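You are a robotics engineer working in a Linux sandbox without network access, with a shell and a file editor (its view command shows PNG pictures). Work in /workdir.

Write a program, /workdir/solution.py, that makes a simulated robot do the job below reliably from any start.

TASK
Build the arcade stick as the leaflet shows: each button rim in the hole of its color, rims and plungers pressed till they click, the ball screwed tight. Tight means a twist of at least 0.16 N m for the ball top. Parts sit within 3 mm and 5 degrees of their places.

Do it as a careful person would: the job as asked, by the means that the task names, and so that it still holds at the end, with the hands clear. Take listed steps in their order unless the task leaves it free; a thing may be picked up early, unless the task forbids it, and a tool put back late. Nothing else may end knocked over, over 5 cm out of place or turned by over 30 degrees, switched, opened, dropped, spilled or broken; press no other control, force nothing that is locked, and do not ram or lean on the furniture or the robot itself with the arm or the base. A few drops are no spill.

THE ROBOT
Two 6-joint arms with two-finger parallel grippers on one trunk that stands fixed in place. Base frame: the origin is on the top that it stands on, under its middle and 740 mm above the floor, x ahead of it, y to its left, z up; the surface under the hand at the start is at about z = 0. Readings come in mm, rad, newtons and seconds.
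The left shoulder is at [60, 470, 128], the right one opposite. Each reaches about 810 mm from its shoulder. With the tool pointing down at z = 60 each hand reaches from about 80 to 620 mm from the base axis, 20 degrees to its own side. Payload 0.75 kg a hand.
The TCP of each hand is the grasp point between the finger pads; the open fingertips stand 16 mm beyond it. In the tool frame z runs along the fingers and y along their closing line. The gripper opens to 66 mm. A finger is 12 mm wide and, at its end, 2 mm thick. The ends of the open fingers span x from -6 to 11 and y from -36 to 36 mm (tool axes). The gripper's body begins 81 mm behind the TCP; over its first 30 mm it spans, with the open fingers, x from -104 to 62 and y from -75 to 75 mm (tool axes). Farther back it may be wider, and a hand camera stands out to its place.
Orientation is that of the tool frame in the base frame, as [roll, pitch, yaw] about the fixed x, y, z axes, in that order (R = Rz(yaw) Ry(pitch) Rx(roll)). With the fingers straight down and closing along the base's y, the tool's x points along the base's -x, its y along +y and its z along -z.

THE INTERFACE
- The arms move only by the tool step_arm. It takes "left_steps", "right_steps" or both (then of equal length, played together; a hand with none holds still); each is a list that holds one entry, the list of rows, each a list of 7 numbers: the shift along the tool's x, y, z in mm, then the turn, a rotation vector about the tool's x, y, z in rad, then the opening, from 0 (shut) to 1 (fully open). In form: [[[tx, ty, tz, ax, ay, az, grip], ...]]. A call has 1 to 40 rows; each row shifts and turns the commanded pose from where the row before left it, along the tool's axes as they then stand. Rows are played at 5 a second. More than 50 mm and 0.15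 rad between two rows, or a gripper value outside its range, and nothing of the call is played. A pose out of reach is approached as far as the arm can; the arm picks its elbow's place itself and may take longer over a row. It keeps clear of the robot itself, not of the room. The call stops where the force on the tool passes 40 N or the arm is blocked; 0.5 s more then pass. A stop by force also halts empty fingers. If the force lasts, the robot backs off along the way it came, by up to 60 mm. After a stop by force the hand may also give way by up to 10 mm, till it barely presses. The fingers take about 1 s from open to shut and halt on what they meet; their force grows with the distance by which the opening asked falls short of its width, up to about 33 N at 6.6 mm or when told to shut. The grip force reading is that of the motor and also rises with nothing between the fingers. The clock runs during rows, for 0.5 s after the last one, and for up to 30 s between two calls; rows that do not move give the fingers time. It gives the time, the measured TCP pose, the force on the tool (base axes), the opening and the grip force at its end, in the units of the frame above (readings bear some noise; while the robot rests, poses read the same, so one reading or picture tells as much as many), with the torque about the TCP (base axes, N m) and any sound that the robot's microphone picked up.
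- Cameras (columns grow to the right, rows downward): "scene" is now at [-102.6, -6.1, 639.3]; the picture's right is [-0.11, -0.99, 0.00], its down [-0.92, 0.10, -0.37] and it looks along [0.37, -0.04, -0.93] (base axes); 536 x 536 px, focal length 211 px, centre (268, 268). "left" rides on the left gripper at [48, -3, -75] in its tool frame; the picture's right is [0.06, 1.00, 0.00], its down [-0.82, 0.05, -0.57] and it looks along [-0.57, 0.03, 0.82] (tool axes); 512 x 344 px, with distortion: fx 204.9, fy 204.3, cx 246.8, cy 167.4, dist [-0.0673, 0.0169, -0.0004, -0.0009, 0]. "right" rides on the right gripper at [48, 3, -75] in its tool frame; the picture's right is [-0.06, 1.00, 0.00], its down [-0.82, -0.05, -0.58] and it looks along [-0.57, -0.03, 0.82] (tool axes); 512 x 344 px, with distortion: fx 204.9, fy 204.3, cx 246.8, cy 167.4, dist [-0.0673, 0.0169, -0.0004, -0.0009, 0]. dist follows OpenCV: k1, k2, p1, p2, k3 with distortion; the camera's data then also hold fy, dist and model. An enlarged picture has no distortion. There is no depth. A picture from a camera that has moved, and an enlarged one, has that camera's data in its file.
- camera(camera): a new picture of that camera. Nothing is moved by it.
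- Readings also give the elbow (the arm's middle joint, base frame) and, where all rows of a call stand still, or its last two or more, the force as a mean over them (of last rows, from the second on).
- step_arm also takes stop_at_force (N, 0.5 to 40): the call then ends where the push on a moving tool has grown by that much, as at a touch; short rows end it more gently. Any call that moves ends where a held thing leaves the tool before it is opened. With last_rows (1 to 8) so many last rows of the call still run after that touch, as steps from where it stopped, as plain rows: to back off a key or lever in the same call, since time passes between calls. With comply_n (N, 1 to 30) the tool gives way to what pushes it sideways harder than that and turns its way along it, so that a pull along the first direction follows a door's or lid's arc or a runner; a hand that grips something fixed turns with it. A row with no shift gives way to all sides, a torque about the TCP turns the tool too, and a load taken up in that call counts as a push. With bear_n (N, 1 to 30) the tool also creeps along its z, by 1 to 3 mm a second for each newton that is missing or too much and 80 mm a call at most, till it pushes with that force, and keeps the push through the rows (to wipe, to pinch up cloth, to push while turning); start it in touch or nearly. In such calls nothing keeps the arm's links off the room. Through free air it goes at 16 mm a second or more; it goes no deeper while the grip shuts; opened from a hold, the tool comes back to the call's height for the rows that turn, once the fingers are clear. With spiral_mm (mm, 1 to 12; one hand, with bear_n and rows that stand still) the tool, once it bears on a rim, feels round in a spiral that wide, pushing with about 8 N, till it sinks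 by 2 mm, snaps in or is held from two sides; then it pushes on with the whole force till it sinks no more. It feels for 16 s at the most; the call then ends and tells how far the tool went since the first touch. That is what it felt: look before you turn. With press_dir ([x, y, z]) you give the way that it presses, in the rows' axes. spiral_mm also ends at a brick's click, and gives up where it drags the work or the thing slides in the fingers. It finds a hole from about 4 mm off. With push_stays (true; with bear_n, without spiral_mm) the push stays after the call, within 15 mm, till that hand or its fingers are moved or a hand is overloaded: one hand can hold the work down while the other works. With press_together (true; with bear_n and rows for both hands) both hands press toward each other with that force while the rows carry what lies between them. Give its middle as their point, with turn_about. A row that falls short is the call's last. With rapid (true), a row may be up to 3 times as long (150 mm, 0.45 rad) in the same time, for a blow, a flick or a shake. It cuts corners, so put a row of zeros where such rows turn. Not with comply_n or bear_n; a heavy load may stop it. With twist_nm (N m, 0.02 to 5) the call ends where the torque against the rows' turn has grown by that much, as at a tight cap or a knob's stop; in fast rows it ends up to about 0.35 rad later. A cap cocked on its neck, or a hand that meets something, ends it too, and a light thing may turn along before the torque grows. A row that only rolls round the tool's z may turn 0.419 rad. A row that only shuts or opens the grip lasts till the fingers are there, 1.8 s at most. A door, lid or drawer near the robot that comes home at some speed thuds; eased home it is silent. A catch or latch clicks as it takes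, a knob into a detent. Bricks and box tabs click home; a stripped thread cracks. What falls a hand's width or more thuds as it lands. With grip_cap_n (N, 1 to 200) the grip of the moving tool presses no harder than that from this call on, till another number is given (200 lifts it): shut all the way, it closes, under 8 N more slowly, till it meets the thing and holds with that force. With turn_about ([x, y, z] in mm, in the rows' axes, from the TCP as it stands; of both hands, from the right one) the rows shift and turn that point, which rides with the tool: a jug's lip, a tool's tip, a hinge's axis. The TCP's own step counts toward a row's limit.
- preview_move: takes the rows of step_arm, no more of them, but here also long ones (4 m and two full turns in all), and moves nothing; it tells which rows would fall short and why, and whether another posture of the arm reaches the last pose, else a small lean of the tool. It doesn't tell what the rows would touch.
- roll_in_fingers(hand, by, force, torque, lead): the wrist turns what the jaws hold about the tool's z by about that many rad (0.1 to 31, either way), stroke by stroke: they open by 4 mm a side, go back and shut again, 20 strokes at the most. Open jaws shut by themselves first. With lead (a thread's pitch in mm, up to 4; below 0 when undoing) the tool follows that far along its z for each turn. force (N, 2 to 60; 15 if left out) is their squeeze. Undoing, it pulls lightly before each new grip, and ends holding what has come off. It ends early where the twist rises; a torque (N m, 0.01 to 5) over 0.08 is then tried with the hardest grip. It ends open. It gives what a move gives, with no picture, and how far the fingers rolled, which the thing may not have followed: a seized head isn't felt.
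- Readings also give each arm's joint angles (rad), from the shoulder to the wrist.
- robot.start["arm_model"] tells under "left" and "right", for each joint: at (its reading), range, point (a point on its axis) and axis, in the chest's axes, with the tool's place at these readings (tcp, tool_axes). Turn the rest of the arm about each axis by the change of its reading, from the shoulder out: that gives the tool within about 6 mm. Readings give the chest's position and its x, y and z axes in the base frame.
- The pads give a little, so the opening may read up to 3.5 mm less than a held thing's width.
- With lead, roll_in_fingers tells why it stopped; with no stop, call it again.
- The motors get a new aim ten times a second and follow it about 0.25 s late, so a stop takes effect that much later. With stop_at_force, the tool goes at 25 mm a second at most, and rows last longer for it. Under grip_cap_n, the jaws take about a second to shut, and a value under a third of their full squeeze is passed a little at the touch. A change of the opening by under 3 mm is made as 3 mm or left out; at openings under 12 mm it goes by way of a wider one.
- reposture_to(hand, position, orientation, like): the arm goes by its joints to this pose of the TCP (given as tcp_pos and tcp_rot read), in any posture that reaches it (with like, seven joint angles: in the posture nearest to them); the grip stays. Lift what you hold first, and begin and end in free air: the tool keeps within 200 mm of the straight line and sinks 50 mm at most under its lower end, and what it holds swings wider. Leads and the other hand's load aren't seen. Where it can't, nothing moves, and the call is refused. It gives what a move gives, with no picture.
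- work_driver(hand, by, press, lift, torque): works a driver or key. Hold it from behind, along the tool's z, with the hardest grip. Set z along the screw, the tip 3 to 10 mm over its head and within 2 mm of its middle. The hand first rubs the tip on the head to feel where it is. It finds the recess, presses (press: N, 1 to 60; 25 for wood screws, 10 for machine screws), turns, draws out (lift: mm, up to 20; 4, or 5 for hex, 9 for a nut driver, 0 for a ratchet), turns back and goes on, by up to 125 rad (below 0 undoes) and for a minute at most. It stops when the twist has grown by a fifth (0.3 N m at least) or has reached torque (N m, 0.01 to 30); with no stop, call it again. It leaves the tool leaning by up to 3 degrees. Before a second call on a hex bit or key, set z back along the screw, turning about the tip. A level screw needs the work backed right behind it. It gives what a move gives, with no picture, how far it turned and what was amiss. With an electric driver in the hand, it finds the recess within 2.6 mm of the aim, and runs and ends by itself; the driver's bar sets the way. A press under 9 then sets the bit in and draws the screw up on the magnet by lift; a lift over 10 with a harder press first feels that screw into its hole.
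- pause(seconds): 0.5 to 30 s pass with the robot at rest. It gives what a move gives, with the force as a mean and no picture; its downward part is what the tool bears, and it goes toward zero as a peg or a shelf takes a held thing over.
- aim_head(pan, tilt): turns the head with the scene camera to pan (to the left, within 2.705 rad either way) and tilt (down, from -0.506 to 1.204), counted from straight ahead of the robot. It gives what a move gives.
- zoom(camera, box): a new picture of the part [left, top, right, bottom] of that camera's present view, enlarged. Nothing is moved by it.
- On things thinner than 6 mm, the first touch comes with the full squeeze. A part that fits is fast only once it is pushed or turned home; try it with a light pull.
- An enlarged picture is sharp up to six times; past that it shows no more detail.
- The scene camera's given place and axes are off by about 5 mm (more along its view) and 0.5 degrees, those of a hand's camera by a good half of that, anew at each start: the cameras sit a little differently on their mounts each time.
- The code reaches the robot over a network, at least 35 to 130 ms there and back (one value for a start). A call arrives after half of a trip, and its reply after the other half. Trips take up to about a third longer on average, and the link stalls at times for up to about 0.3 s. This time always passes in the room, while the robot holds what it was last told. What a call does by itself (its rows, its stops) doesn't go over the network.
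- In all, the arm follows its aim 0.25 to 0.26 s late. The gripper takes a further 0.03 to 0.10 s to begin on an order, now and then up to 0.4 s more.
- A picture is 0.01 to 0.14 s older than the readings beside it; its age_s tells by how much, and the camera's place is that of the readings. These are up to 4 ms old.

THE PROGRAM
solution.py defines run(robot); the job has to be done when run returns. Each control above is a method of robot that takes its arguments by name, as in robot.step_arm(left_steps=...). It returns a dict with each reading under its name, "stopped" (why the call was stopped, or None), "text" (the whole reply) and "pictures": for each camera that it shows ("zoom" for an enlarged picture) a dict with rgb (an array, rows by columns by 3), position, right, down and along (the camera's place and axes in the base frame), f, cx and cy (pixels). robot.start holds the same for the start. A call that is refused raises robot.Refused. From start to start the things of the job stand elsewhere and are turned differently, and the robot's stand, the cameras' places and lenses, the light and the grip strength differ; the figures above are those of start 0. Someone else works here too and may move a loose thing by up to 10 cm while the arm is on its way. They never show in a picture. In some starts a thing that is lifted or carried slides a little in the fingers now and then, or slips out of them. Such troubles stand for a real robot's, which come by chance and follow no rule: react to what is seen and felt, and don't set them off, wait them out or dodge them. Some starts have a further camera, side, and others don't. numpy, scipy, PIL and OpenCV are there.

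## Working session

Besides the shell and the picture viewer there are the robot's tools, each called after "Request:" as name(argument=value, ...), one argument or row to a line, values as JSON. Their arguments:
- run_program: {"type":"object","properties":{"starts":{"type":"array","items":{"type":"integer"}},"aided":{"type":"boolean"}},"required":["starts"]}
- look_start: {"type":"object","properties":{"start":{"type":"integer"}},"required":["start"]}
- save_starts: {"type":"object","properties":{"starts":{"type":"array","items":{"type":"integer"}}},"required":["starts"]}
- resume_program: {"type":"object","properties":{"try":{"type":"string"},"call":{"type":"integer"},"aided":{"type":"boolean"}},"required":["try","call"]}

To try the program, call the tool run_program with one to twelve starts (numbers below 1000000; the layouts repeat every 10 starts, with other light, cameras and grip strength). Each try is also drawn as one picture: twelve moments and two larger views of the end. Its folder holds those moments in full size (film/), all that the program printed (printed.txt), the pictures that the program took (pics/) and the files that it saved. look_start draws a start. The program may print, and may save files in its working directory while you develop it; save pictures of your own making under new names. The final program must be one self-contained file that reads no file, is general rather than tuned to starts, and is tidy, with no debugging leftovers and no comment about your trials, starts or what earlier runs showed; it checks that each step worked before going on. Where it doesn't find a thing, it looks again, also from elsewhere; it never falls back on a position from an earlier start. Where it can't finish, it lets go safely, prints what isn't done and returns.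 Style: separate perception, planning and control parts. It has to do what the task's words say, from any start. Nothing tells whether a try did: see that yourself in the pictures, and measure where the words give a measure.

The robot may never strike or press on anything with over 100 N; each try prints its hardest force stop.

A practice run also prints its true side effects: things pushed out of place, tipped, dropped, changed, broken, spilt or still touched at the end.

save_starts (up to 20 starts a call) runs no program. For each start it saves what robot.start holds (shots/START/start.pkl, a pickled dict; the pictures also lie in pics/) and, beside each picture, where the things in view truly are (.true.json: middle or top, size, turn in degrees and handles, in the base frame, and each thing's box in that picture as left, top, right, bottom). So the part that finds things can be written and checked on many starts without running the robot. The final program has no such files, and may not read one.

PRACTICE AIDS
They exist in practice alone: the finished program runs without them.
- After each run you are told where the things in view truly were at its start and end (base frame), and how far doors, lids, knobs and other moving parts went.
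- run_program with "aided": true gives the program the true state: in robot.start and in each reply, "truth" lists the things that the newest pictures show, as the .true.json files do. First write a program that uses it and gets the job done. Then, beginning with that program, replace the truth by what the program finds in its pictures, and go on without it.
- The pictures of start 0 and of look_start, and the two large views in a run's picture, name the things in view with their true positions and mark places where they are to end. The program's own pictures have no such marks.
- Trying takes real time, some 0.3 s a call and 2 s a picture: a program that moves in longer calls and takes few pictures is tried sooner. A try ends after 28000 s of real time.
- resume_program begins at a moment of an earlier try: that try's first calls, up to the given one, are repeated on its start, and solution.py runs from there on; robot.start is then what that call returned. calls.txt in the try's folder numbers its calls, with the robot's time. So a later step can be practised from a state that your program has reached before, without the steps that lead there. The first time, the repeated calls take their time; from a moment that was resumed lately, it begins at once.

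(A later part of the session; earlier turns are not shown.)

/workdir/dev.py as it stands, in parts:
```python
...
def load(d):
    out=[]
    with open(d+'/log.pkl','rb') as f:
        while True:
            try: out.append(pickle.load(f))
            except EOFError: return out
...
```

Request:
run_program(
  starts=[20,21,22,23,24,25,6,27,28,29],
)

```text
start 20: the program ran to its end; ended at 174 s after 138 calls; force stops 0; side effects: none; picture: runs/012_start20/film.png
truly, at the start (base frame, mm): arcade stick case middle [208.0, -60.0, 47.0], turned -89.0 degrees; dust cover middle [370.0, -267.0, 15.0], turned -86.0 degrees; shaft sleeve middle [303.0, -456.0, 14.0], turned -64.0 degrees; red button rim middle [253.0, 263.0, 12.0], turned -81.0 degrees; yellow button rim middle [11.0, 285.0, 12.0], turned 122.0 degrees; green button rim middle [316.0, 261.0, 12.0], turned -148.0 degrees; blue button rim middle [327.0, 137.0, 12.0], turned -165.0 degrees; orange button rim middle [491.0, 220.0, 12.0], turned 63.0 degrees; purple button rim middle [71.0, 165.0, 12.0], turned -130.0 degrees; pink button rim middle [414.0, -49.0, 12.0], turned 152.0 degrees; teal button rim middle [401.0, 266.0, 12.0], turned 40.0 degrees; white plunger middle [55.0, -240.0, 11.0], turned -169.0 degrees; white plunger middle [402.0, -175.0, 11.0], turned -86.0 degrees; white plunger middle [6.0, -124.0, 11.0], turned -115.0 degrees; white plunger middle [257.0, -325.0, 11.0], turned 109.0 degrees; white plunger middle [433.0, -456.0, 11.0], turned 101.0 degrees
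truly, at the end (base frame, mm): arcade stick case middle [208.0, -60.0, 47.0], turned -89.0 degrees; dust cover middle [370.0, -267.0, 15.0], turned -86.0 degrees; shaft sleeve middle [303.0, -456.0, 14.0], turned -64.0 degrees; red button rim middle [253.0, 263.0, 12.0], turned -81.0 degrees; yellow button rim middle [11.0, 285.0, 12.0], turned 122.0 degrees; green button rim middle [316.0, 261.0, 12.0], turned -148.0 degrees; blue button rim middle [327.0, 137.0, 12.0], turned -165.0 degrees; orange button rim middle [491.0, 220.0, 12.0], turned 63.0 degrees; purple button rim middle [71.0, 165.0, 12.0], turned -130.0 degrees; pink button rim middle [414.0, -49.0, 12.0], turned 152.0 degrees; teal button rim middle [401.0, 266.0, 12.0], turned 40.0 degrees; white plunger middle [55.0, -240.0, 11.0], turned -169.0 degrees; white plunger middle [402.0, -175.0, 11.0], turned -86.0 degrees; white plunger middle [6.0, -124.0, 11.0], turned -115.0 degrees; white plunger middle [257.0, -325.0, 11.0], turned 109.0 degrees; white plunger middle [433.0, -456.0, 11.0], turned 101.0 degrees

start 21: the program ran to its end; ended at 191 s after 138 calls; force stops 0; side effects: none; picture: runs/012_start21/film.png
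truly, at the start (base frame, mm): arcade stick case middle [266.0, 38.0, 47.0], turned -153.0 degrees; dust cover middle [382.0, -157.0, 15.0], turned -90.0 degrees; shaft sleeve middle [122.0, -137.0, 14.0], turned -7.0 degrees; red button rim middle [39.0, 306.0, 12.0], turned 122.0 degrees; yellow button rim middle [317.0, 407.0, 12.0], turned 5.0 degrees; green button rim middle [325.0, 347.0, 12.0], turned -160.0 degrees; blue button rim middle [205.0, 245.0, 12.0], turned 155.0 degrees; orange button rim middle [247.0, 339.0, 12.0], turned 71.0 degrees; purple button rim middle [128.0, 263.0, 12.0], turned -92.0 degrees; pink button rim middle [165.0, 361.0, 12.0], turned 72.0 degrees; teal button rim middle [285.0, 254.0, 12.0], turned 3.0 degrees; white plunger middle [445.0, -376.0, 11.0], turned 60.0 degrees; white plunger middle [584.0, -210.0, 11.0], turned 163.0 degrees; white plunger middle [289.0, -296.0, 11.0], turned 146.0 degrees; white plunger middle [263.0, -388.0, 11.0], turned 166.0 degrees; white plunger middle [467.0, -197.0, 11.0], turned -44.0 degrees
truly, at the end (base frame, mm): arcade stick case middle [266.0, 38.0, 47.0], turned -153.0 degrees; dust cover middle [382.0, -157.0, 15.0], turned -90.0 degrees; shaft sleeve middle [122.0, -137.0, 14.0], turned -7.0 degrees; red button rim middle [39.0, 306.0, 12.0], turned 122.0 degrees; yellow button rim middle [317.0, 407.0, 12.0], turned 5.0 degrees; green button rim middle [325.0, 347.0, 12.0], turned -160.0 degrees; blue button rim middle [205.0, 245.0, 12.0], turned 155.0 degrees; orange button rim middle [247.0, 339.0, 12.0], turned 71.0 degrees; purple button rim middle [128.0, 263.0, 12.0], turned -92.0 degrees; pink button rim middle [165.0, 361.0, 12.0], turned 72.0 degrees;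 teal button rim middle [285.0, 254.0, 12.0], turned 3.0 degrees; white plunger middle [445.0, -376.0, 11.0], turned 60.0 degrees; white plunger middle [584.0, -210.0, 11.0], turned 163.0 degrees; white plunger middle [289.0, -296.0, 11.0], turned 146.0 degrees; white plunger middle [263.0, -388.0, 11.0], turned 166.0 degrees; white plunger middle [467.0, -197.0, 11.0], turned -44.0 degrees

start 22: the program ran to its end; ended at 190 s after 138 calls; force stops 0; side effects: none; picture: runs/012_start22/film.png
truly, at the start (base frame, mm): arcade stick case middle [286.0, 12.0, 47.0], turned -92.0 degrees; dust cover middle [459.0, -138.0, 15.0], turned -93.0 degrees; shaft sleeve middle [166.0, -385.0, 14.0], turned -162.0 degrees; red button rim middle [373.0, 288.0, 12.0], turned 66.0 degrees; yellow button rim middle [407.0, 209.0, 12.0], turned -19.0 degrees; green button rim middle [375.0, 467.0, 12.0], turned 33.0 degrees; blue button rim middle [307.0, 270.0, 12.0], turned 63.0 degrees; orange button rim middle [435.0, 44.0, 12.0], turned 56.0 degrees; purple button rim middle [148.0, 284.0, 12.0], turned -35.0 degrees; pink button rim middle [248.0, 231.0, 12.0], turned 70.0 degrees; teal button rim middle [432.0, 143.0, 12.0], turned -161.0 degrees; white plunger middle [142.0, 38.0, 11.0], turned 139.0 degrees; white plunger middle [306.0, -279.0, 11.0], turned 179.0 degrees; white plunger middle [359.0, -454.0, 11.0], turned 9.0 degrees; white plunger middle [524.0, -304.0, 11.0], turned -149.0 degrees; white plunger middle [85.0, -155.0, 11.0], turned -38.0 degrees
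truly, at the end (base frame, mm): arcade stick case middle [286.0, 12.0, 47.0], turned -92.0 degrees; dust cover middle [459.0, -138.0, 15.0], turned -93.0 degrees; shaft sleeve middle [166.0, -385.0, 14.0], turned -162.0 degrees; red button rim middle [373.0, 288.0, 12.0], turned 66.0 degrees; yellow button rim middle [407.0, 209.0, 12.0], turned -19.0 degrees; green button rim middle [375.0, 467.0, 12.0], turned 33.0 degrees; blue button rim middle [307.0, 270.0, 12.0], turned 63.0 degrees; orange button rim middle [435.0, 44.0, 12.0], turned 56.0 degrees; purple button rim middle [148.0, 284.0, 12.0], turned -35.0 degrees; pink button rim middle [248.0, 231.0, 12.0], turned 70.0 degrees; teal button rim middle [432.0, 143.0, 12.0], turned -161.0 degrees; white plunger middle [142.0, 38.0, 11.0], turned 139.0 degrees; white plunger middle [306.0, -279.0, 11.0], turned 179.0 degrees; white plunger middle [359.0, -454.0, 11.0], turned 9.0 degrees; white plunger middle [524.0, -304.0, 11.0], turned -149.0 degrees; white plunger middle [85.0, -155.0, 11.0], turned -38.0 degrees

start 23: the program ran to its end; ended at 180 s after 138 calls; force stops 0; side effects: none; picture: runs/012_start23/film.png
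truly, at the start (base frame, mm): arcade stick case middle [183.0, -55.0, 47.0], turned -83.0 degrees; dust cover middle [385.0, -288.0, 15.0], turned -93.0 degrees; shaft sleeve middle [419.0, -432.0, 7.0], turned 91.0 degrees; red button rim middle [332.0, 137.0, 12.0], turned 157.0 degrees; yellow button rim middle [269.0, 244.0, 12.0], turned -54.0 degrees; green button rim middle [194.0, 243.0, 12.0], turned 173.0 degrees; blue button rim middle [119.0, 190.0, 12.0], turned -152.0 degrees; orange button rim middle [296.0, 428.0, 12.0], turned 82.0 degrees; purple button rim middle [267.0, 325.0, 12.0], turned -32.0 degrees; pink button rim middle [419.0, 220.0, 12.0], turned 168.0 degrees; teal button rim middle [336.0, 59.0, 12.0], turned -83.0 degrees; white plunger middle [218.0, -336.0, 11.0], turned 119.0 degrees; white plunger middle [253.0, -285.0, 11.0], turned 75.0 degrees; white plunger middle [322.0, -258.0, 11.0], turned 79.0 degrees; white plunger middle [452.0, -392.0, 11.0], turned 30.0 degrees; white plunger middle [333.0, -78.0, 11.0], turned -93.0 degrees
truly, at the end (base frame, mm): arcade stick case middle [183.0, -55.0, 47.0], turned -83.0 degrees; dust cover middle [385.0, -288.0, 15.0], turned -93.0 degrees; shaft sleeve middle [419.0, -432.0, 7.0], turned 91.0 degrees; red button rim middle [332.0, 137.0, 12.0], turned 157.0 degrees; yellow button rim middle [269.0, 244.0, 12.0], turned -54.0 degrees; green button rim middle [194.0, 243.0, 12.0], turned 173.0 degrees; blue button rim middle [119.0, 190.0, 12.0], turned -152.0 degrees; orange button rim middle [296.0, 428.0, 12.0], turned 82.0 degrees; purple button rim middle [267.0, 325.0, 12.0], turned -32.0 degrees; pink button rim middle [419.0, 220.0, 12.0], turned 168.0 degrees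; teal button rim middle [336.0, 59.0, 12.0], turned -83.0 degrees; white plunger middle [218.0, -336.0, 11.0], turned 119.0 degrees; white plunger middle [253.0, -285.0, 11.0], turned 75.0 degrees; white plunger middle [322.0, -258.0, 11.0], turned 79.0 degrees; white plunger middle [452.0, -392.0, 11.0], turned 30.0 degrees; white plunger middle [333.0, -78.0, 11.0], turned -93.0 degrees

start 24: the program crashed; ended at 113 s after 91 calls; force stops 1, the hardest at 40 N; side effects: none; picture: runs/012_start24/film.png
truly, at the start (base frame, mm): arcade stick case middle [255.0, -50.0, 47.0], turned -90.0 degrees; dust cover middle [367.0, -284.0, 15.0], turned -87.0 degrees; shaft sleeve middle [424.0, -156.0, 14.0], turned -61.0 degrees; red button rim middle [64.0, 322.0, 12.0], turned 175.0 degrees; yellow button rim middle [219.0, 239.0, 12.0], turned -109.0 degrees; green button rim middle [258.0, 164.0, 12.0], turned -162.0 degrees; blue button rim middle [217.0, 316.0, 12.0], turned -125.0 degrees; orange button rim middle [328.0, 249.0, 12.0], turned 76.0 degrees; purple button rim middle [129.0, 316.0, 12.0], turned 69.0 degrees; pink button rim middle [26.0, 220.0, 12.0], turned -73.0 degrees; teal button rim middle [137.0, 249.0, 12.0], turned -86.0 degrees; white plunger middle [36.0, -164.0, 11.0], turned 46.0 degrees; white plunger middle [300.0, -264.0, 11.0], turned -1.0 degrees; white plunger middle [265.0, -329.0, 11.0], turned -63.0 degrees; white plunger middle [102.0, -237.0, 11.0], turned 28.0 degrees; white plunger middle [377.0, -208.0, 11.0], turned 122.0 degrees
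truly, at the end (base frame, mm): arcade stick case middle [255.0, -50.0, 47.0], turned -90.0 degrees; dust cover middle [367.0, -284.0, 15.0], turned -87.0 degrees; shaft sleeve middle [424.0, -156.0, 14.0], turned -61.0 degrees; red button rim middle [64.0, 322.0, 12.0], turned 175.0 degrees; yellow button rim middle [219.0, 239.0, 12.0], turned -109.0 degrees; green button rim middle [258.0, 164.0, 12.0], turned -162.0 degrees; blue button rim middle [217.0, 316.0, 12.0], turned -125.0 degrees; orange button rim middle [328.0, 249.0, 12.0], turned 76.0 degrees; purple button rim middle [129.0, 316.0, 12.0], turned 69.0 degrees; pink button rim middle [26.0, 220.0, 12.0], turned -73.0 degrees; teal button rim middle [137.0, 249.0, 12.0], turned -86.0 degrees; white plunger middle [36.0, -164.0, 11.0], turned 46.0 degrees; white plunger middle [300.0, -264.0, 11.0], turned -1.0 degrees; white plunger middle [265.0, -329.0, 11.0], turned -63.0 degrees; white plunger middle [102.0, -237.0, 11.0], turned 28.0 degrees; white plunger middle [377.0, -208.0, 11.0], turned 122.0 degrees
Traceback (most recent call last):
  File "solution.py", line 11, in run
    calibrate(h,room,case); inward=-np.sign(h.arm.foot[1])
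    ~~~~~~~~~^^^^^^^^^^^^^
  File "/workdir/exp1.py", line 34, in calibrate
    travel(h,room,tool); h.play([h.command]*2)
    ~~~~~~^^^^^^^^^^^^^
  File "/workdir/exp1.py", line 26, in travel
    h.anchor()
    ~~~~~~~~^^
  File "/workdir/core.py", line 697, in anchor
    self.note(self.robot.reposture_to(
              ~~~~~~~~~~~~~~~~~~~~~~~^
  File "/workdir/dev.py", line 15, in g
    r=fn(**kw); s.n+=1
Refused: it found no way there; nothing moved

start 25: the program ran to its end; ended at 191 s after 141 calls; force stops 0; side effects: none; picture: runs/012_start25/film.png
truly, at the start (base frame, mm): arcade stick case middle [325.0, -8.0, 47.0], turned -91.0 degrees; dust cover middle [398.0, -237.0, 15.0], turned -90.0 degrees; shaft sleeve middle [347.0, -268.0, 14.0], turned 177.0 degrees; red button rim middle [184.0, 3.0, 12.0], turned -44.0 degrees; yellow button rim middle [104.0, 202.0, 12.0], turned -166.0 degrees; green button rim middle [369.0, 240.0, 12.0], turned 55.0 degrees; blue button rim middle [214.0, 410.0, 12.0], turned 84.0 degrees; orange button rim middle [459.0, 293.0, 12.0], turned -37.0 degrees; purple button rim middle [451.0, 421.0, 12.0], turned -123.0 degrees; pink button rim middle [231.0, 317.0, 12.0], turned 85.0 degrees; teal button rim middle [164.0, 184.0, 12.0], turned 156.0 degrees; white plunger middle [340.0, -455.0, 11.0], turned 5.0 degrees; white plunger middle [542.0, -276.0, 11.0], turned 47.0 degrees; white plunger middle [78.0, -51.0, 11.0], turned -15.0 degrees; white plunger middle [245.0, -240.0, 11.0], turned 35.0 degrees; white plunger middle [411.0, -471.0, 11.0], turned -126.0 degrees
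truly, at the end (base frame, mm): arcade stick case middle [325.0, -8.0, 47.0], turned -91.0 degrees; dust cover middle [398.0, -237.0, 15.0], turned -90.0 degrees; shaft sleeve middle [347.0, -268.0, 14.0], turned 177.0 degrees; red button rim middle [184.0, 3.0, 12.0], turned -44.0 degrees; yellow button rim middle [104.0, 202.0, 12.0], turned -166.0 degrees; green button rim middle [369.0, 240.0, 12.0], turned 55.0 degrees; blue button rim middle [214.0, 410.0, 12.0], turned 84.0 degrees; orange button rim middle [459.0, 293.0, 12.0], turned -37.0 degrees; purple button rim middle [451.0, 421.0, 12.0], turned -123.0 degrees; pink button rim middle [231.0, 317.0, 12.0], turned 85.0 degrees; teal button rim middle [164.0, 184.0, 12.0], turned 156.0 degrees; white plunger middle [340.0, -455.0, 11.0], turned 5.0 degrees; white plunger middle [542.0, -276.0, 11.0], turned 47.0 degrees; white plunger middle [78.0, -51.0, 11.0], turned -15.0 degrees; white plunger middle [245.0, -240.0, 11.0], turned 35.0 degrees; white plunger middle [411.0, -471.0, 11.0], turned -126.0 degrees

start 6: the program ran to its end; ended at 188 s after 137 calls; force stops 0; side effects: none; picture: runs/012_start6/film.png
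truly, at the start (base frame, mm): arcade stick case middle [341.0, 9.0, 47.0], turned -1.0 degrees; dust cover middle [420.0, -244.0, 15.0], turned -98.0 degrees; shaft sleeve middle [299.0, -402.0, 14.0], turned -11.0 degrees; red button rim middle [461.0, 273.0, 12.0], turned -141.0 degrees; yellow button rim middle [251.0, 161.0, 12.0], turned 136.0 degrees; green button rim middle [427.0, 146.0, 12.0], turned 74.0 degrees; blue button rim middle [238.0, 299.0, 12.0], turned 63.0 degrees; orange button rim middle [477.0, 390.0, 12.0], turned -19.0 degrees; purple button rim middle [154.0, 237.0, 12.0], turned 87.0 degrees; pink button rim middle [302.0, 275.0, 12.0], turned -131.0 degrees; teal button rim middle [174.0, 326.0, 12.0], turned 125.0 degrees; white plunger middle [277.0, -172.0, 11.0], turned -54.0 degrees; white plunger middle [589.0, -363.0, 11.0], turned -162.0 degrees; white plunger middle [515.0, -366.0, 11.0], turned -126.0 degrees; ball top middle [405.0, -142.0, 16.0], turned -112.0 degrees; peg block middle [411.0, -311.0, 11.0], turned -98.0 degrees
truly, at the end (base frame, mm): arcade stick case middle [341.0, 9.0, 47.0], turned -1.0 degrees; dust cover middle [420.0, -244.0, 15.0], turned -98.0 degrees; shaft sleeve middle [299.0, -402.0, 14.0], turned -11.0 degrees; red button rim middle [461.0, 273.0, 12.0], turned -141.0 degrees; yellow button rim middle [251.0, 161.0, 12.0], turned 136.0 degrees; green button rim middle [427.0, 146.0, 12.0], turned 74.0 degrees; blue button rim middle [238.0, 299.0, 12.0], turned 63.0 degrees; orange button rim middle [477.0, 390.0, 12.0], turned -19.0 degrees; purple button rim middle [154.0, 237.0, 12.0], turned 87.0 degrees; pink button rim middle [302.0, 275.0, 12.0], turned -131.0 degrees; white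 plunger middle [277.0, -172.0, 11.0], turned -54.0 degrees; white plunger middle [220.0, -256.0, 11.0], turned -161.0 degrees; white plunger middle [515.0, -366.0, 11.0], turned -126.0 degrees; small black plunger middle [61.0, -331.0, 9.0], turned 128.0 degrees; small black plunger middle [208.0, -332.0, 9.0], turned -163.0 degrees; ball top middle [405.0, -142.0, 16.0], turned -112.0 degrees

start 27: the program ran to its end; ended at 180 s after 137 calls; force stops 0; side effects: none; picture: runs/012_start27/film.png
truly, at the start (base frame, mm): arcade stick case middle [280.0, 0.0, 47.0], turned -97.0 degrees; dust cover middle [432.0, -224.0, 15.0], turned -99.0 degrees; red button rim middle [154.0, 226.0, 12.0], turned -145.0 degrees; yellow button rim middle [426.0, 266.0, 12.0], turned 106.0 degrees; green button rim middle [264.0, 286.0, 12.0], turned 37.0 degrees; blue button rim middle [366.0, 247.0, 12.0], turned -67.0 degrees; orange button rim middle [406.0, 408.0, 12.0], turned 101.0 degrees; purple button rim middle [554.0, 268.0, 12.0], turned 74.0 degrees; pink button rim middle [429.0, -18.0, 12.0], turned -63.0 degrees; teal button rim middle [456.0, 166.0, 12.0], turned -89.0 degrees; white plunger middle [130.0, -80.0, 11.0], turned 168.0 degrees; white plunger middle [307.0, -227.0, 11.0], turned -131.0 degrees; white plunger middle [275.0, -351.0, 11.0], turned -81.0 degrees; white plunger middle [238.0, -305.0, 11.0], turned -96.0 degrees; small black plunger middle [447.0, -460.0, 9.0], turned 135.0 degrees; ball top middle [159.0, -354.0, 16.0], turned -49.0 degrees
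truly, at the end (base frame, mm): arcade stick case middle [280.0, 0.0, 47.0], turned -97.0 degrees; dust cover middle [432.0, -224.0, 15.0], turned -99.0 degrees; red button rim middle [154.0, 226.0, 12.0], turned -145.0 degrees; yellow button rim middle [426.0, 266.0, 12.0], turned 106.0 degrees; green button rim middle [264.0, 286.0, 12.0], turned 37.0 degrees; blue button rim middle [366.0, 247.0, 12.0], turned -67.0 degrees; orange button rim middle [406.0, 408.0, 12.0], turned 101.0 degrees; purple button rim middle [554.0, 268.0, 12.0], turned 74.0 degrees; pink button rim middle [429.0, -18.0, 12.0], turned -63.0 degrees; teal button rim middle [456.0, 166.0, 12.0], turned -89.0 degrees; white plunger middle [87.0, -105.0, 11.0], turned 1.0 degrees; white plunger middle [157.0, -242.0, 11.0], turned -80.0 degrees; white plunger middle [130.0, -80.0, 11.0], turned 168.0 degrees; white plunger middle [307.0, -227.0, 11.0], turned -131.0 degrees; white plunger middle [275.0, -351.0, 11.0], turned -81.0 degrees; white plunger middle [238.0, -305.0, 11.0], turned -96.0 degrees

start 28: the program ran to its end; ended at 185 s after 137 calls; force stops 0; side effects: none; picture: runs/012_start28/film.png
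truly, at the start (base frame, mm): arcade stick case middle [312.0, -10.0, 47.0], turned 87.0 degrees; dust cover middle [459.0, -180.0, 15.0], turned -92.0 degrees; shaft sleeve middle [150.0, -104.0, 14.0], turned -169.0 degrees; red button rim middle [470.0, 196.0, 12.0], turned -3.0 degrees; yellow button rim middle [132.0, 20.0, 12.0], turned -59.0 degrees; green button rim middle [164.0, 278.0, 12.0], turned -8.0 degrees; blue button rim middle [392.0, 380.0, 12.0], turned 130.0 degrees; orange button rim middle [263.0, 410.0, 12.0], turned 166.0 degrees; purple button rim middle [312.0, 285.0, 12.0], turned 113.0 degrees; pink button rim middle [241.0, 232.0, 12.0], turned -158.0 degrees; teal button rim middle [311.0, 208.0, 12.0], turned 16.0 degrees; white plunger middle [264.0, -244.0, 11.0], turned -18.0 degrees; white plunger middle [525.0, -349.0, 11.0], turned 126.0 degrees; white plunger middle [98.0, -224.0, 11.0], turned 62.0 degrees; white plunger middle [159.0, -42.0, 11.0], turned -178.0 degrees; white plunger middle [454.0, 96.0, 11.0], turned -8.0 degrees
truly, at the end (base frame, mm): arcade stick case middle [312.0, -10.0, 47.0], turned 87.0 degrees; dust cover middle [459.0, -180.0, 15.0], turned -92.0 degrees; shaft sleeve middle [150.0, -104.0, 14.0], turned -169.0 degrees; red button rim middle [470.0, 196.0, 12.0], turned -3.0 degrees; yellow button rim middle [132.0, 20.0, 12.0], turned -59.0 degrees; green button rim middle [164.0, 278.0, 12.0], turned -8.0 degrees; blue button rim middle [392.0, 380.0, 12.0], turned 130.0 degrees; orange button rim middle [263.0, 410.0, 12.0], turned 166.0 degrees; purple button rim middle [312.0, 285.0, 12.0], turned 113.0 degrees; pink button rim middle [241.0, 232.0, 12.0], turned -158.0 degrees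; teal button rim middle [311.0, 208.0, 12.0], turned 16.0 degrees; white plunger middle [264.0, -244.0, 11.0], turned -18.0 degrees; white plunger middle [525.0, -349.0, 11.0], turned 126.0 degrees; white plunger middle [98.0, -224.0, 11.0], turned 62.0 degrees; white plunger middle [159.0, -42.0, 11.0], turned -178.0 degrees; white plunger middle [454.0, 96.0, 11.0], turned -8.0 degrees

start 29: the program ran to its end; ended at 187 s after 138 calls; force stops 0; side effects: none; picture: runs/012_start29/film.png
truly, at the start (base frame, mm): arcade stick case middle [289.0, 3.0, 47.0], turned -95.0 degrees; dust cover middle [418.0, -226.0, 15.0], turned -86.0 degrees; shaft sleeve middle [375.0, -432.0, 14.0], turned -16.0 degrees; red button rim middle [443.0, 26.0, 12.0], turned 119.0 degrees; yellow button rim middle [152.0, 322.0, 12.0], turned -125.0 degrees; green button rim middle [231.0, 250.0, 12.0], turned 89.0 degrees; blue button rim middle [89.0, 168.0, 12.0], turned 101.0 degrees; orange button rim middle [343.0, 313.0, 12.0], turned 6.0 degrees; purple button rim middle [157.0, 211.0, 12.0], turned -79.0 degrees; pink button rim middle [485.0, 397.0, 12.0], turned 4.0 degrees; teal button rim middle [424.0, -48.0, 12.0], turned 0.0 degrees; white plunger middle [266.0, -409.0, 11.0], turned 142.0 degrees; white plunger middle [101.0, -76.0, 11.0], turned 98.0 degrees; white plunger middle [475.0, -150.0, 11.0], turned 28.0 degrees; white plunger middle [57.0, -112.0, 11.0], turned -78.0 degrees; white plunger middle [427.0, -158.0, 11.0], turned 149.0 degrees
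truly, at the end (base frame, mm): arcade stick case middle [289.0, 3.0, 47.0], turned -95.0 degrees; dust cover middle [418.0, -226.0, 15.0], turned -86.0 degrees; shaft sleeve middle [375.0, -432.0, 14.0], turned -16.0 degrees; red button rim middle [443.0, 26.0, 12.0], turned 119.0 degrees; yellow button rim middle [152.0, 322.0, 12.0], turned -125.0 degrees; green button rim middle [231.0, 250.0, 12.0], turned 89.0 degrees; blue button rim middle [89.0, 168.0, 12.0], turned 101.0 degrees; orange button rim middle [343.0, 313.0, 12.0], turned 6.0 degrees; purple button rim middle [157.0, 211.0, 12.0], turned -79.0 degrees; pink button rim middle [485.0, 397.0, 12.0], turned 4.0 degrees; teal button rim middle [424.0, -48.0, 12.0], turned 0.0 degrees; white plunger middle [266.0, -409.0, 11.0], turned 142.0 degrees; white plunger middle [101.0, -76.0, 11.0], turned 98.0 degrees; white plunger middle [475.0, -150.0, 11.0], turned 28.0 degrees; white plunger middle [57.0, -112.0, 11.0], turned -78.0 degrees; white plunger middle [427.0, -158.0, 11.0], turned 149.0 degrees
```

```bash
cd /workdir && tail -12 runs/012_start24/out.txt | cut -c1-330; grep -h CAL runs/012*/out.txt | cut -c1-220; cat > t_sv.py <<'E'
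from core import *
import pickle,sys
V=pickle.load(open(f'runs/012_start{sys.argv[1]}/views.pkl','rb'))
V=[v for k,v in enumerate(V) if (v.gap>30 and k>=14) or (v.gap<30 and k<14)]
ims=[v.rgb[:,:,::-1] for v in V]; ims+=[ims[0]*0]*2
cv2.imwrite('a.png',cv2.resize(np.vstack([np.hstack(ims[i:i+4]) for i in range(0,16,4)]),None,fx=.9,fy=.9,interpolation=cv2.INTER_AREA))
E
python t_sv.py 29
```

```text
  travel left [219.78 286.97 190.  ] 30 437.5 False [   0.34 -292.07  -83.33  -12.73   15.06  158.75] left hand out of reach, approached as far as the arm can: row 1 (row 1: joint 6 at its end (1 is at the shoulder); short by 11.0 mm and 0.105 rad)
  travel left [ 69.55 219.73 190.  ] 34 422.7 False [ 150.38 -223.54  -87.73    6.95  -17.6  -157.26] left hand out of reach, approached as far as the arm can: row 1 (row 1: joint 6 at its end (1 is at the shoulder); short by 10.0 mm and 0.105 rad)
  travel left [352.57 459.13 200.  ] 44 1214.7 False [-132.76 -461.05  -37.01  -20.76    9.88  113.5 ] left hand out of reach, approached as far as the arm can: row 4 (row 4: joint 6 at its end (1 is at the shoulder); short by 13.0 mm and 0.017 rad)
123 candidates
  travel right [276.51 -56.39 155.5 ] 36 11.6 True [ 1.59 -2.11 -6.7  -0.8   0.27 -0.68] 
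view [568.29   0.17   1.91  -2.61] 5.0 435 [10.76  0.19  4.5  -1.61  1.3  -1.03]
  travel right [ 207.46 -112.54  146.77] 9 3.6 True [  0.74   0.42 -12.99  -1.72   0.65  -0.11] 
view [369.86  -0.32   0.79  -2.47] 6.9 423 [ 2.24  1.01 -0.02  0.59  0.29 -0.51]
  travel right [220.12 -88.94 227.25] 5 1.5 True [-2.13 -0.95 -7.25 -0.95  0.06  0.62] 
view [484.93  -0.16   1.38  -2.43] 7.1 448 [ 0.63 -0.9   0.26 -0.11 -0.   -0.04]
  travel right [218.75 -26.8  146.77] 41 13.7 False [ 38.49 -93.29  30.76   8.73   0.46 -30.39] right hand out of reach, approached as far as the arm can: row 36 (row 36: the arm would meet the other arm; short by 7.0 mm and 0.035 rad) | stops so far: 1, the hardest at 40 N | stopped in row 37 (right hand): the force on the tool
view [581.13  -0.36   1.97  -0.84] 7.1 422 [-2.45  4.71 -0.87 -0.28  0.82 -0.01]
CAL left [0.12 0.13 0.08 0.1  0.08 0.14 0.08 0.1 ] [ 1.79  0.33 -0.23 -4.26  0.25  2.86] [-0.77 -1.61  0.81] [0.14 0.18 0.03] [-6.36  8.65  1.48] [-0.56  0.06]
CAL right [0.09 0.09 0.28 0.1  0.07 0.13 0.06 0.09] [ 1.01  0.59  0.02 -2.16 -0.71 -1.69] [ 0.86 -0.99 -3.42] [ 0.12  0.33 -0.02] [-1.67  6.1   0.02] [-0.15 -0.56]
CAL left [0.07 0.12 0.09 0.09 0.08 0.08 0.08 0.11] [ 1.3  -0.14  0.33  0.13  0.73 -1.58] [-0.05  0.    1.11] [ 0.07 -0.07 -0.02] [-7.62 -8.97  1.22] [ 0.07 -0.07]
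CAL right [0.06 0.11 0.07 0.14 0.08 0.14 0.08 0.08] [ 1.33 -0.3   0.37 -0.39  1.38 -2.96] [-0.87 -1.74 -0.63] [-0.14  0.15 -0.03] [13.97 -7.43  0.8 ] [-0.31 -0.07]
CAL left [0.12 0.1  0.14 0.11 0.07 0.07 0.07 0.07] [ 0.42 -0.6   0.19 -0.98  0.09 -0.69] [ 0.52 -0.18  2.89] [ 0.16  0.06 -0.01] [-7.29 -5.74  1.27] [0.38 0.28]
CAL right [0.07 0.08 0.08 0.13 0.09 0.08 0.17 0.14] [ 0.5   0.61 -0.68 -1.57  1.88 -4.23] [ 0.78 -0.49  3.92] [-0.03 -0.06 -0.04] [-4.18 -5.55 -0.68] [ 0.03 -0.13]
CAL left [0.08 0.14 0.08 0.06 0.07 0.17 0.14 0.11] [-2.11 -0.12  0.11  3.19 -0.39 -0.1 ] [ 4.25  0.95 -7.74] [ 0.16 -0.11 -0.  ] [13.18 -8.18  2.25] [ 0.4  -0.14]
CAL right [0.08 0.08 0.1  0.06 0.19 0.11 0.06 0.21] [ 0.08  0.28 -0.24 -2.44 -0.63 -3.72] [-0.58 -0.57  1.59] [ 0.05 -0.16 -0.04] [-4.49 -3.86 -0.75] [-0.01 -0.1 ]
CAL left [0.09 0.1  0.06 0.08 0.12 0.1  0.1  0.07] [-0.04 -0.2  -0.08  0.04  0.03 -4.59] [ 0.95 -2.18  0.48] [-0.4   0.1  -0.05] [ -7.43 -10.77   0.05] [ 0.28 -0.05]
CAL left [0.07 0.14 0.08 0.13 0.1  0.08 0.09 0.12] [ 1.82 -0.1  -0.43 -3.64  0.11 -2.3 ] [-0.37 -2.5  -0.49] [-0.   -0.41 -0.02] [-15.19   3.26   2.52] [0.31 0.01]
CAL right [0.1  0.06 0.08 0.1  0.15 0.1 ] [ 2.07  0.52 -0.79 -4.27 -0.21 -6.22] [-1.44  0.24 -2.44] [-0.06  0.14 -0.06] [-4.38  3.57 -3.02] [0.1  0.08]
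CAL left [0.11 0.07 0.08 0.09 0.07 0.07 0.06 0.12] [-0.25  0.06 -0.06 -2.42 -0.23 -3.08] [ 2.12 -2.14 -0.57] [-0.02  0.26 -0.03] [6.   3.17 0.61] [-0.24 -0.04]
CAL right [0.08 0.07 0.08 0.11 0.07 0.07 0.1  0.13] [-0.06  0.48 -0.61 -2.16  0.14 -2.46] [-1.78 -0.17  2.16] [ 0.01  0.3  -0.02] [-10.69   1.43   0.27] [-0.42 -0.22]
CAL left [0.09 0.06 0.1  0.13 0.14 0.09 0.16 0.11] [ 0.08 -0.11 -0.5   0.67  1.43 -2.09] [-2.16  0.94  1.14] [ 0.22 -0.02 -0.02] [13.66 -3.81 -1.  ] [0.17 0.1 ]
CAL right [0.1  0.07 0.06 0.08 0.08 0.11 0.13] [-0.91  0.01 -0.12  4.91  0.32  2.54] [-1.3  -0.58 -4.82] [-0.1  -0.08  0.03] [20.36 -8.74 -0.52] [0.38 0.16]
CAL left [0.18 0.06 0.08 0.12 0.07 0.09 0.16 0.05] [-1.67 -0.2   0.06  2.9   0.91 -2.61] [ 4.46 -0.49 -0.64] [ 0.16 -0.16 -0.03] [9.22 7.58 2.14] [ 0.93 -0.27]
CAL right [0.08 0.07 0.07 0.05 0.08 0.06 0.08 0.11] [-0.81  0.23 -0.4   0.43 -0.11  3.43] [-4.27 -1.27  0.1 ] [ 0.1  -0.22  0.03] [-7.42  9.41 -0.2 ] [0.16 0.09]
CAL left [0.1  0.11 0.13 0.1  0.12 0.09 0.11 0.09] [-1.63 -0.38  0.18  0.98 -2.38  1.18] [ 0.81 -0.46 -0.88] [-0.29 -0.12  0.01] [1.82 5.01 3.22] [0.43 0.32]
CAL right [0.28 0.11 0.11 0.16 0.08 0.1  0.21 0.09] [-1.59 -1.29 -0.03  1.55 -2.23  5.14] [ 4.48 -2.59 -6.36] [-0.14 -0.28  0.05] [-17.21   4.62   2.76] [-0.98  1.06]
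```

View /workdir/a.png

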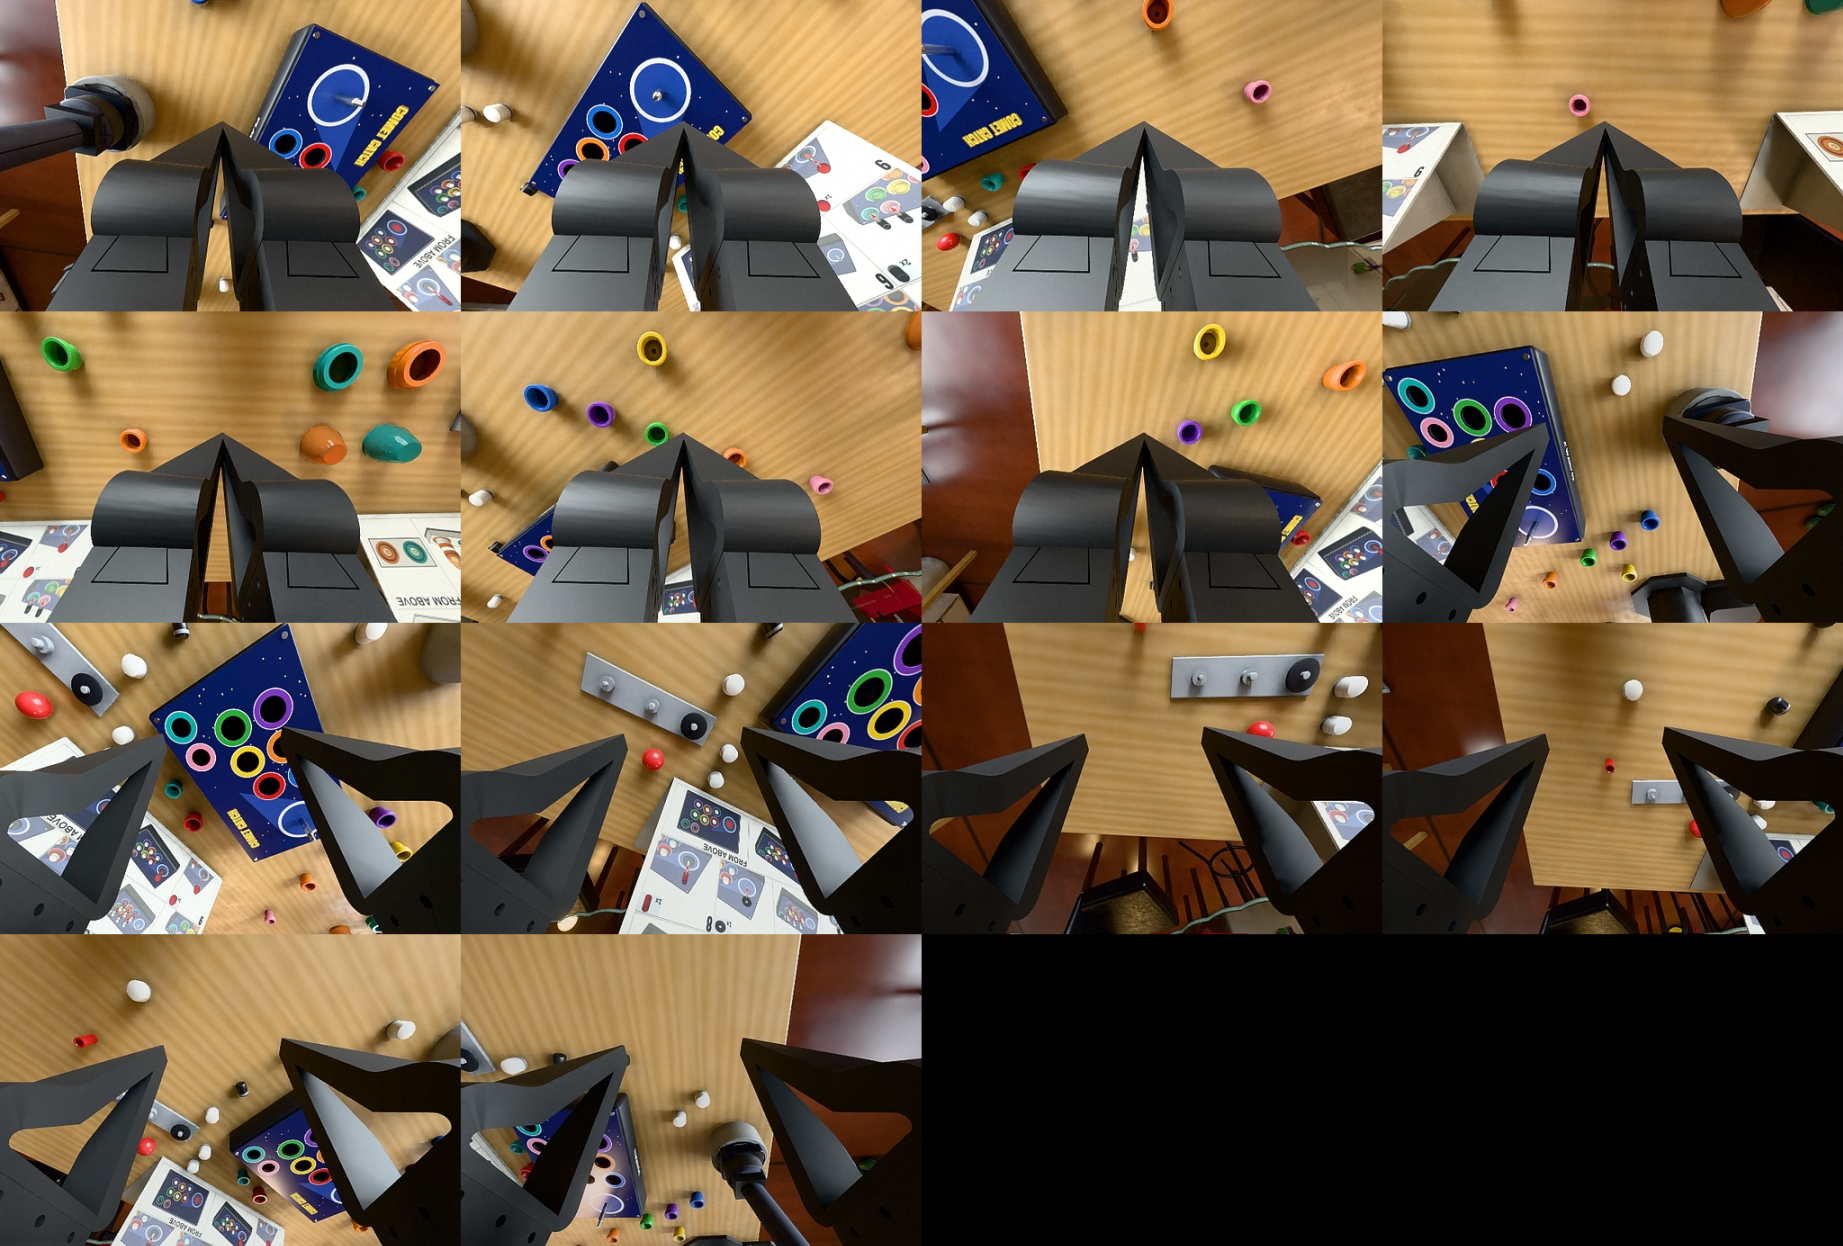

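View /workdir/runs/012_start24/film.png

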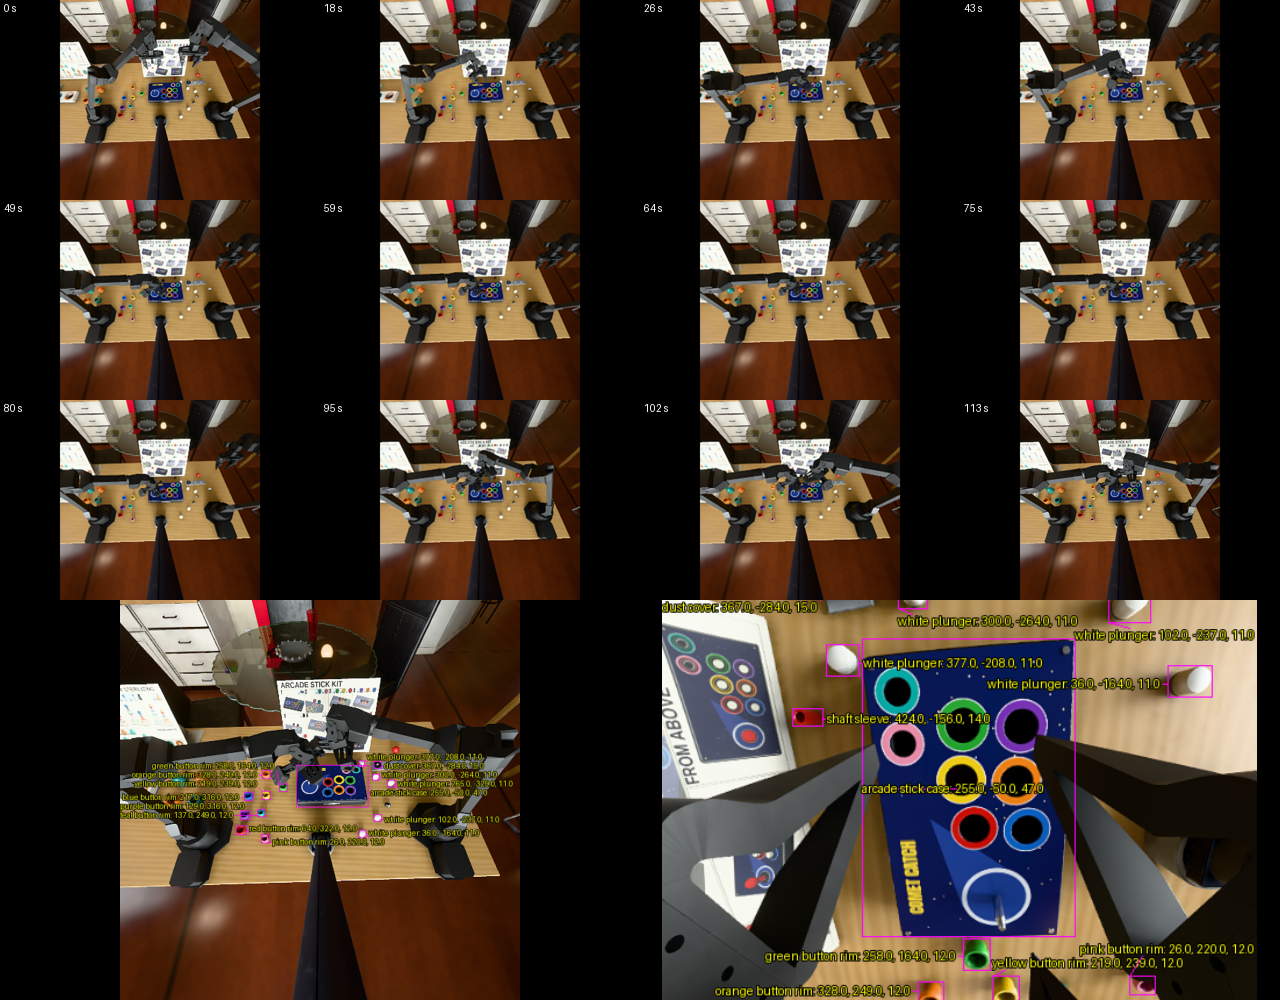

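```bash
cd /workdir && cat > t_sv.py <<'E'
from core import *
import pickle,sys
ims=[]
for s in (20,21,22,23,25,6,27,28):
    V=[v for v in pickle.load(open(f'runs/012_start{s}/views.pkl','rb')) if v.gap>30]
    ims+=[V[k].rgb[:,:,::-1] for k in (5,12)]
cv2.imwrite('a.png',cv2.resize(np.vstack([np.hstack(ims[i:i+4]) for i in range(0,16,4)]),None,fx=.9,fy=.9,interpolation=cv2.INTER_AREA))
E
python t_sv.py
```

```text
(no output)
```

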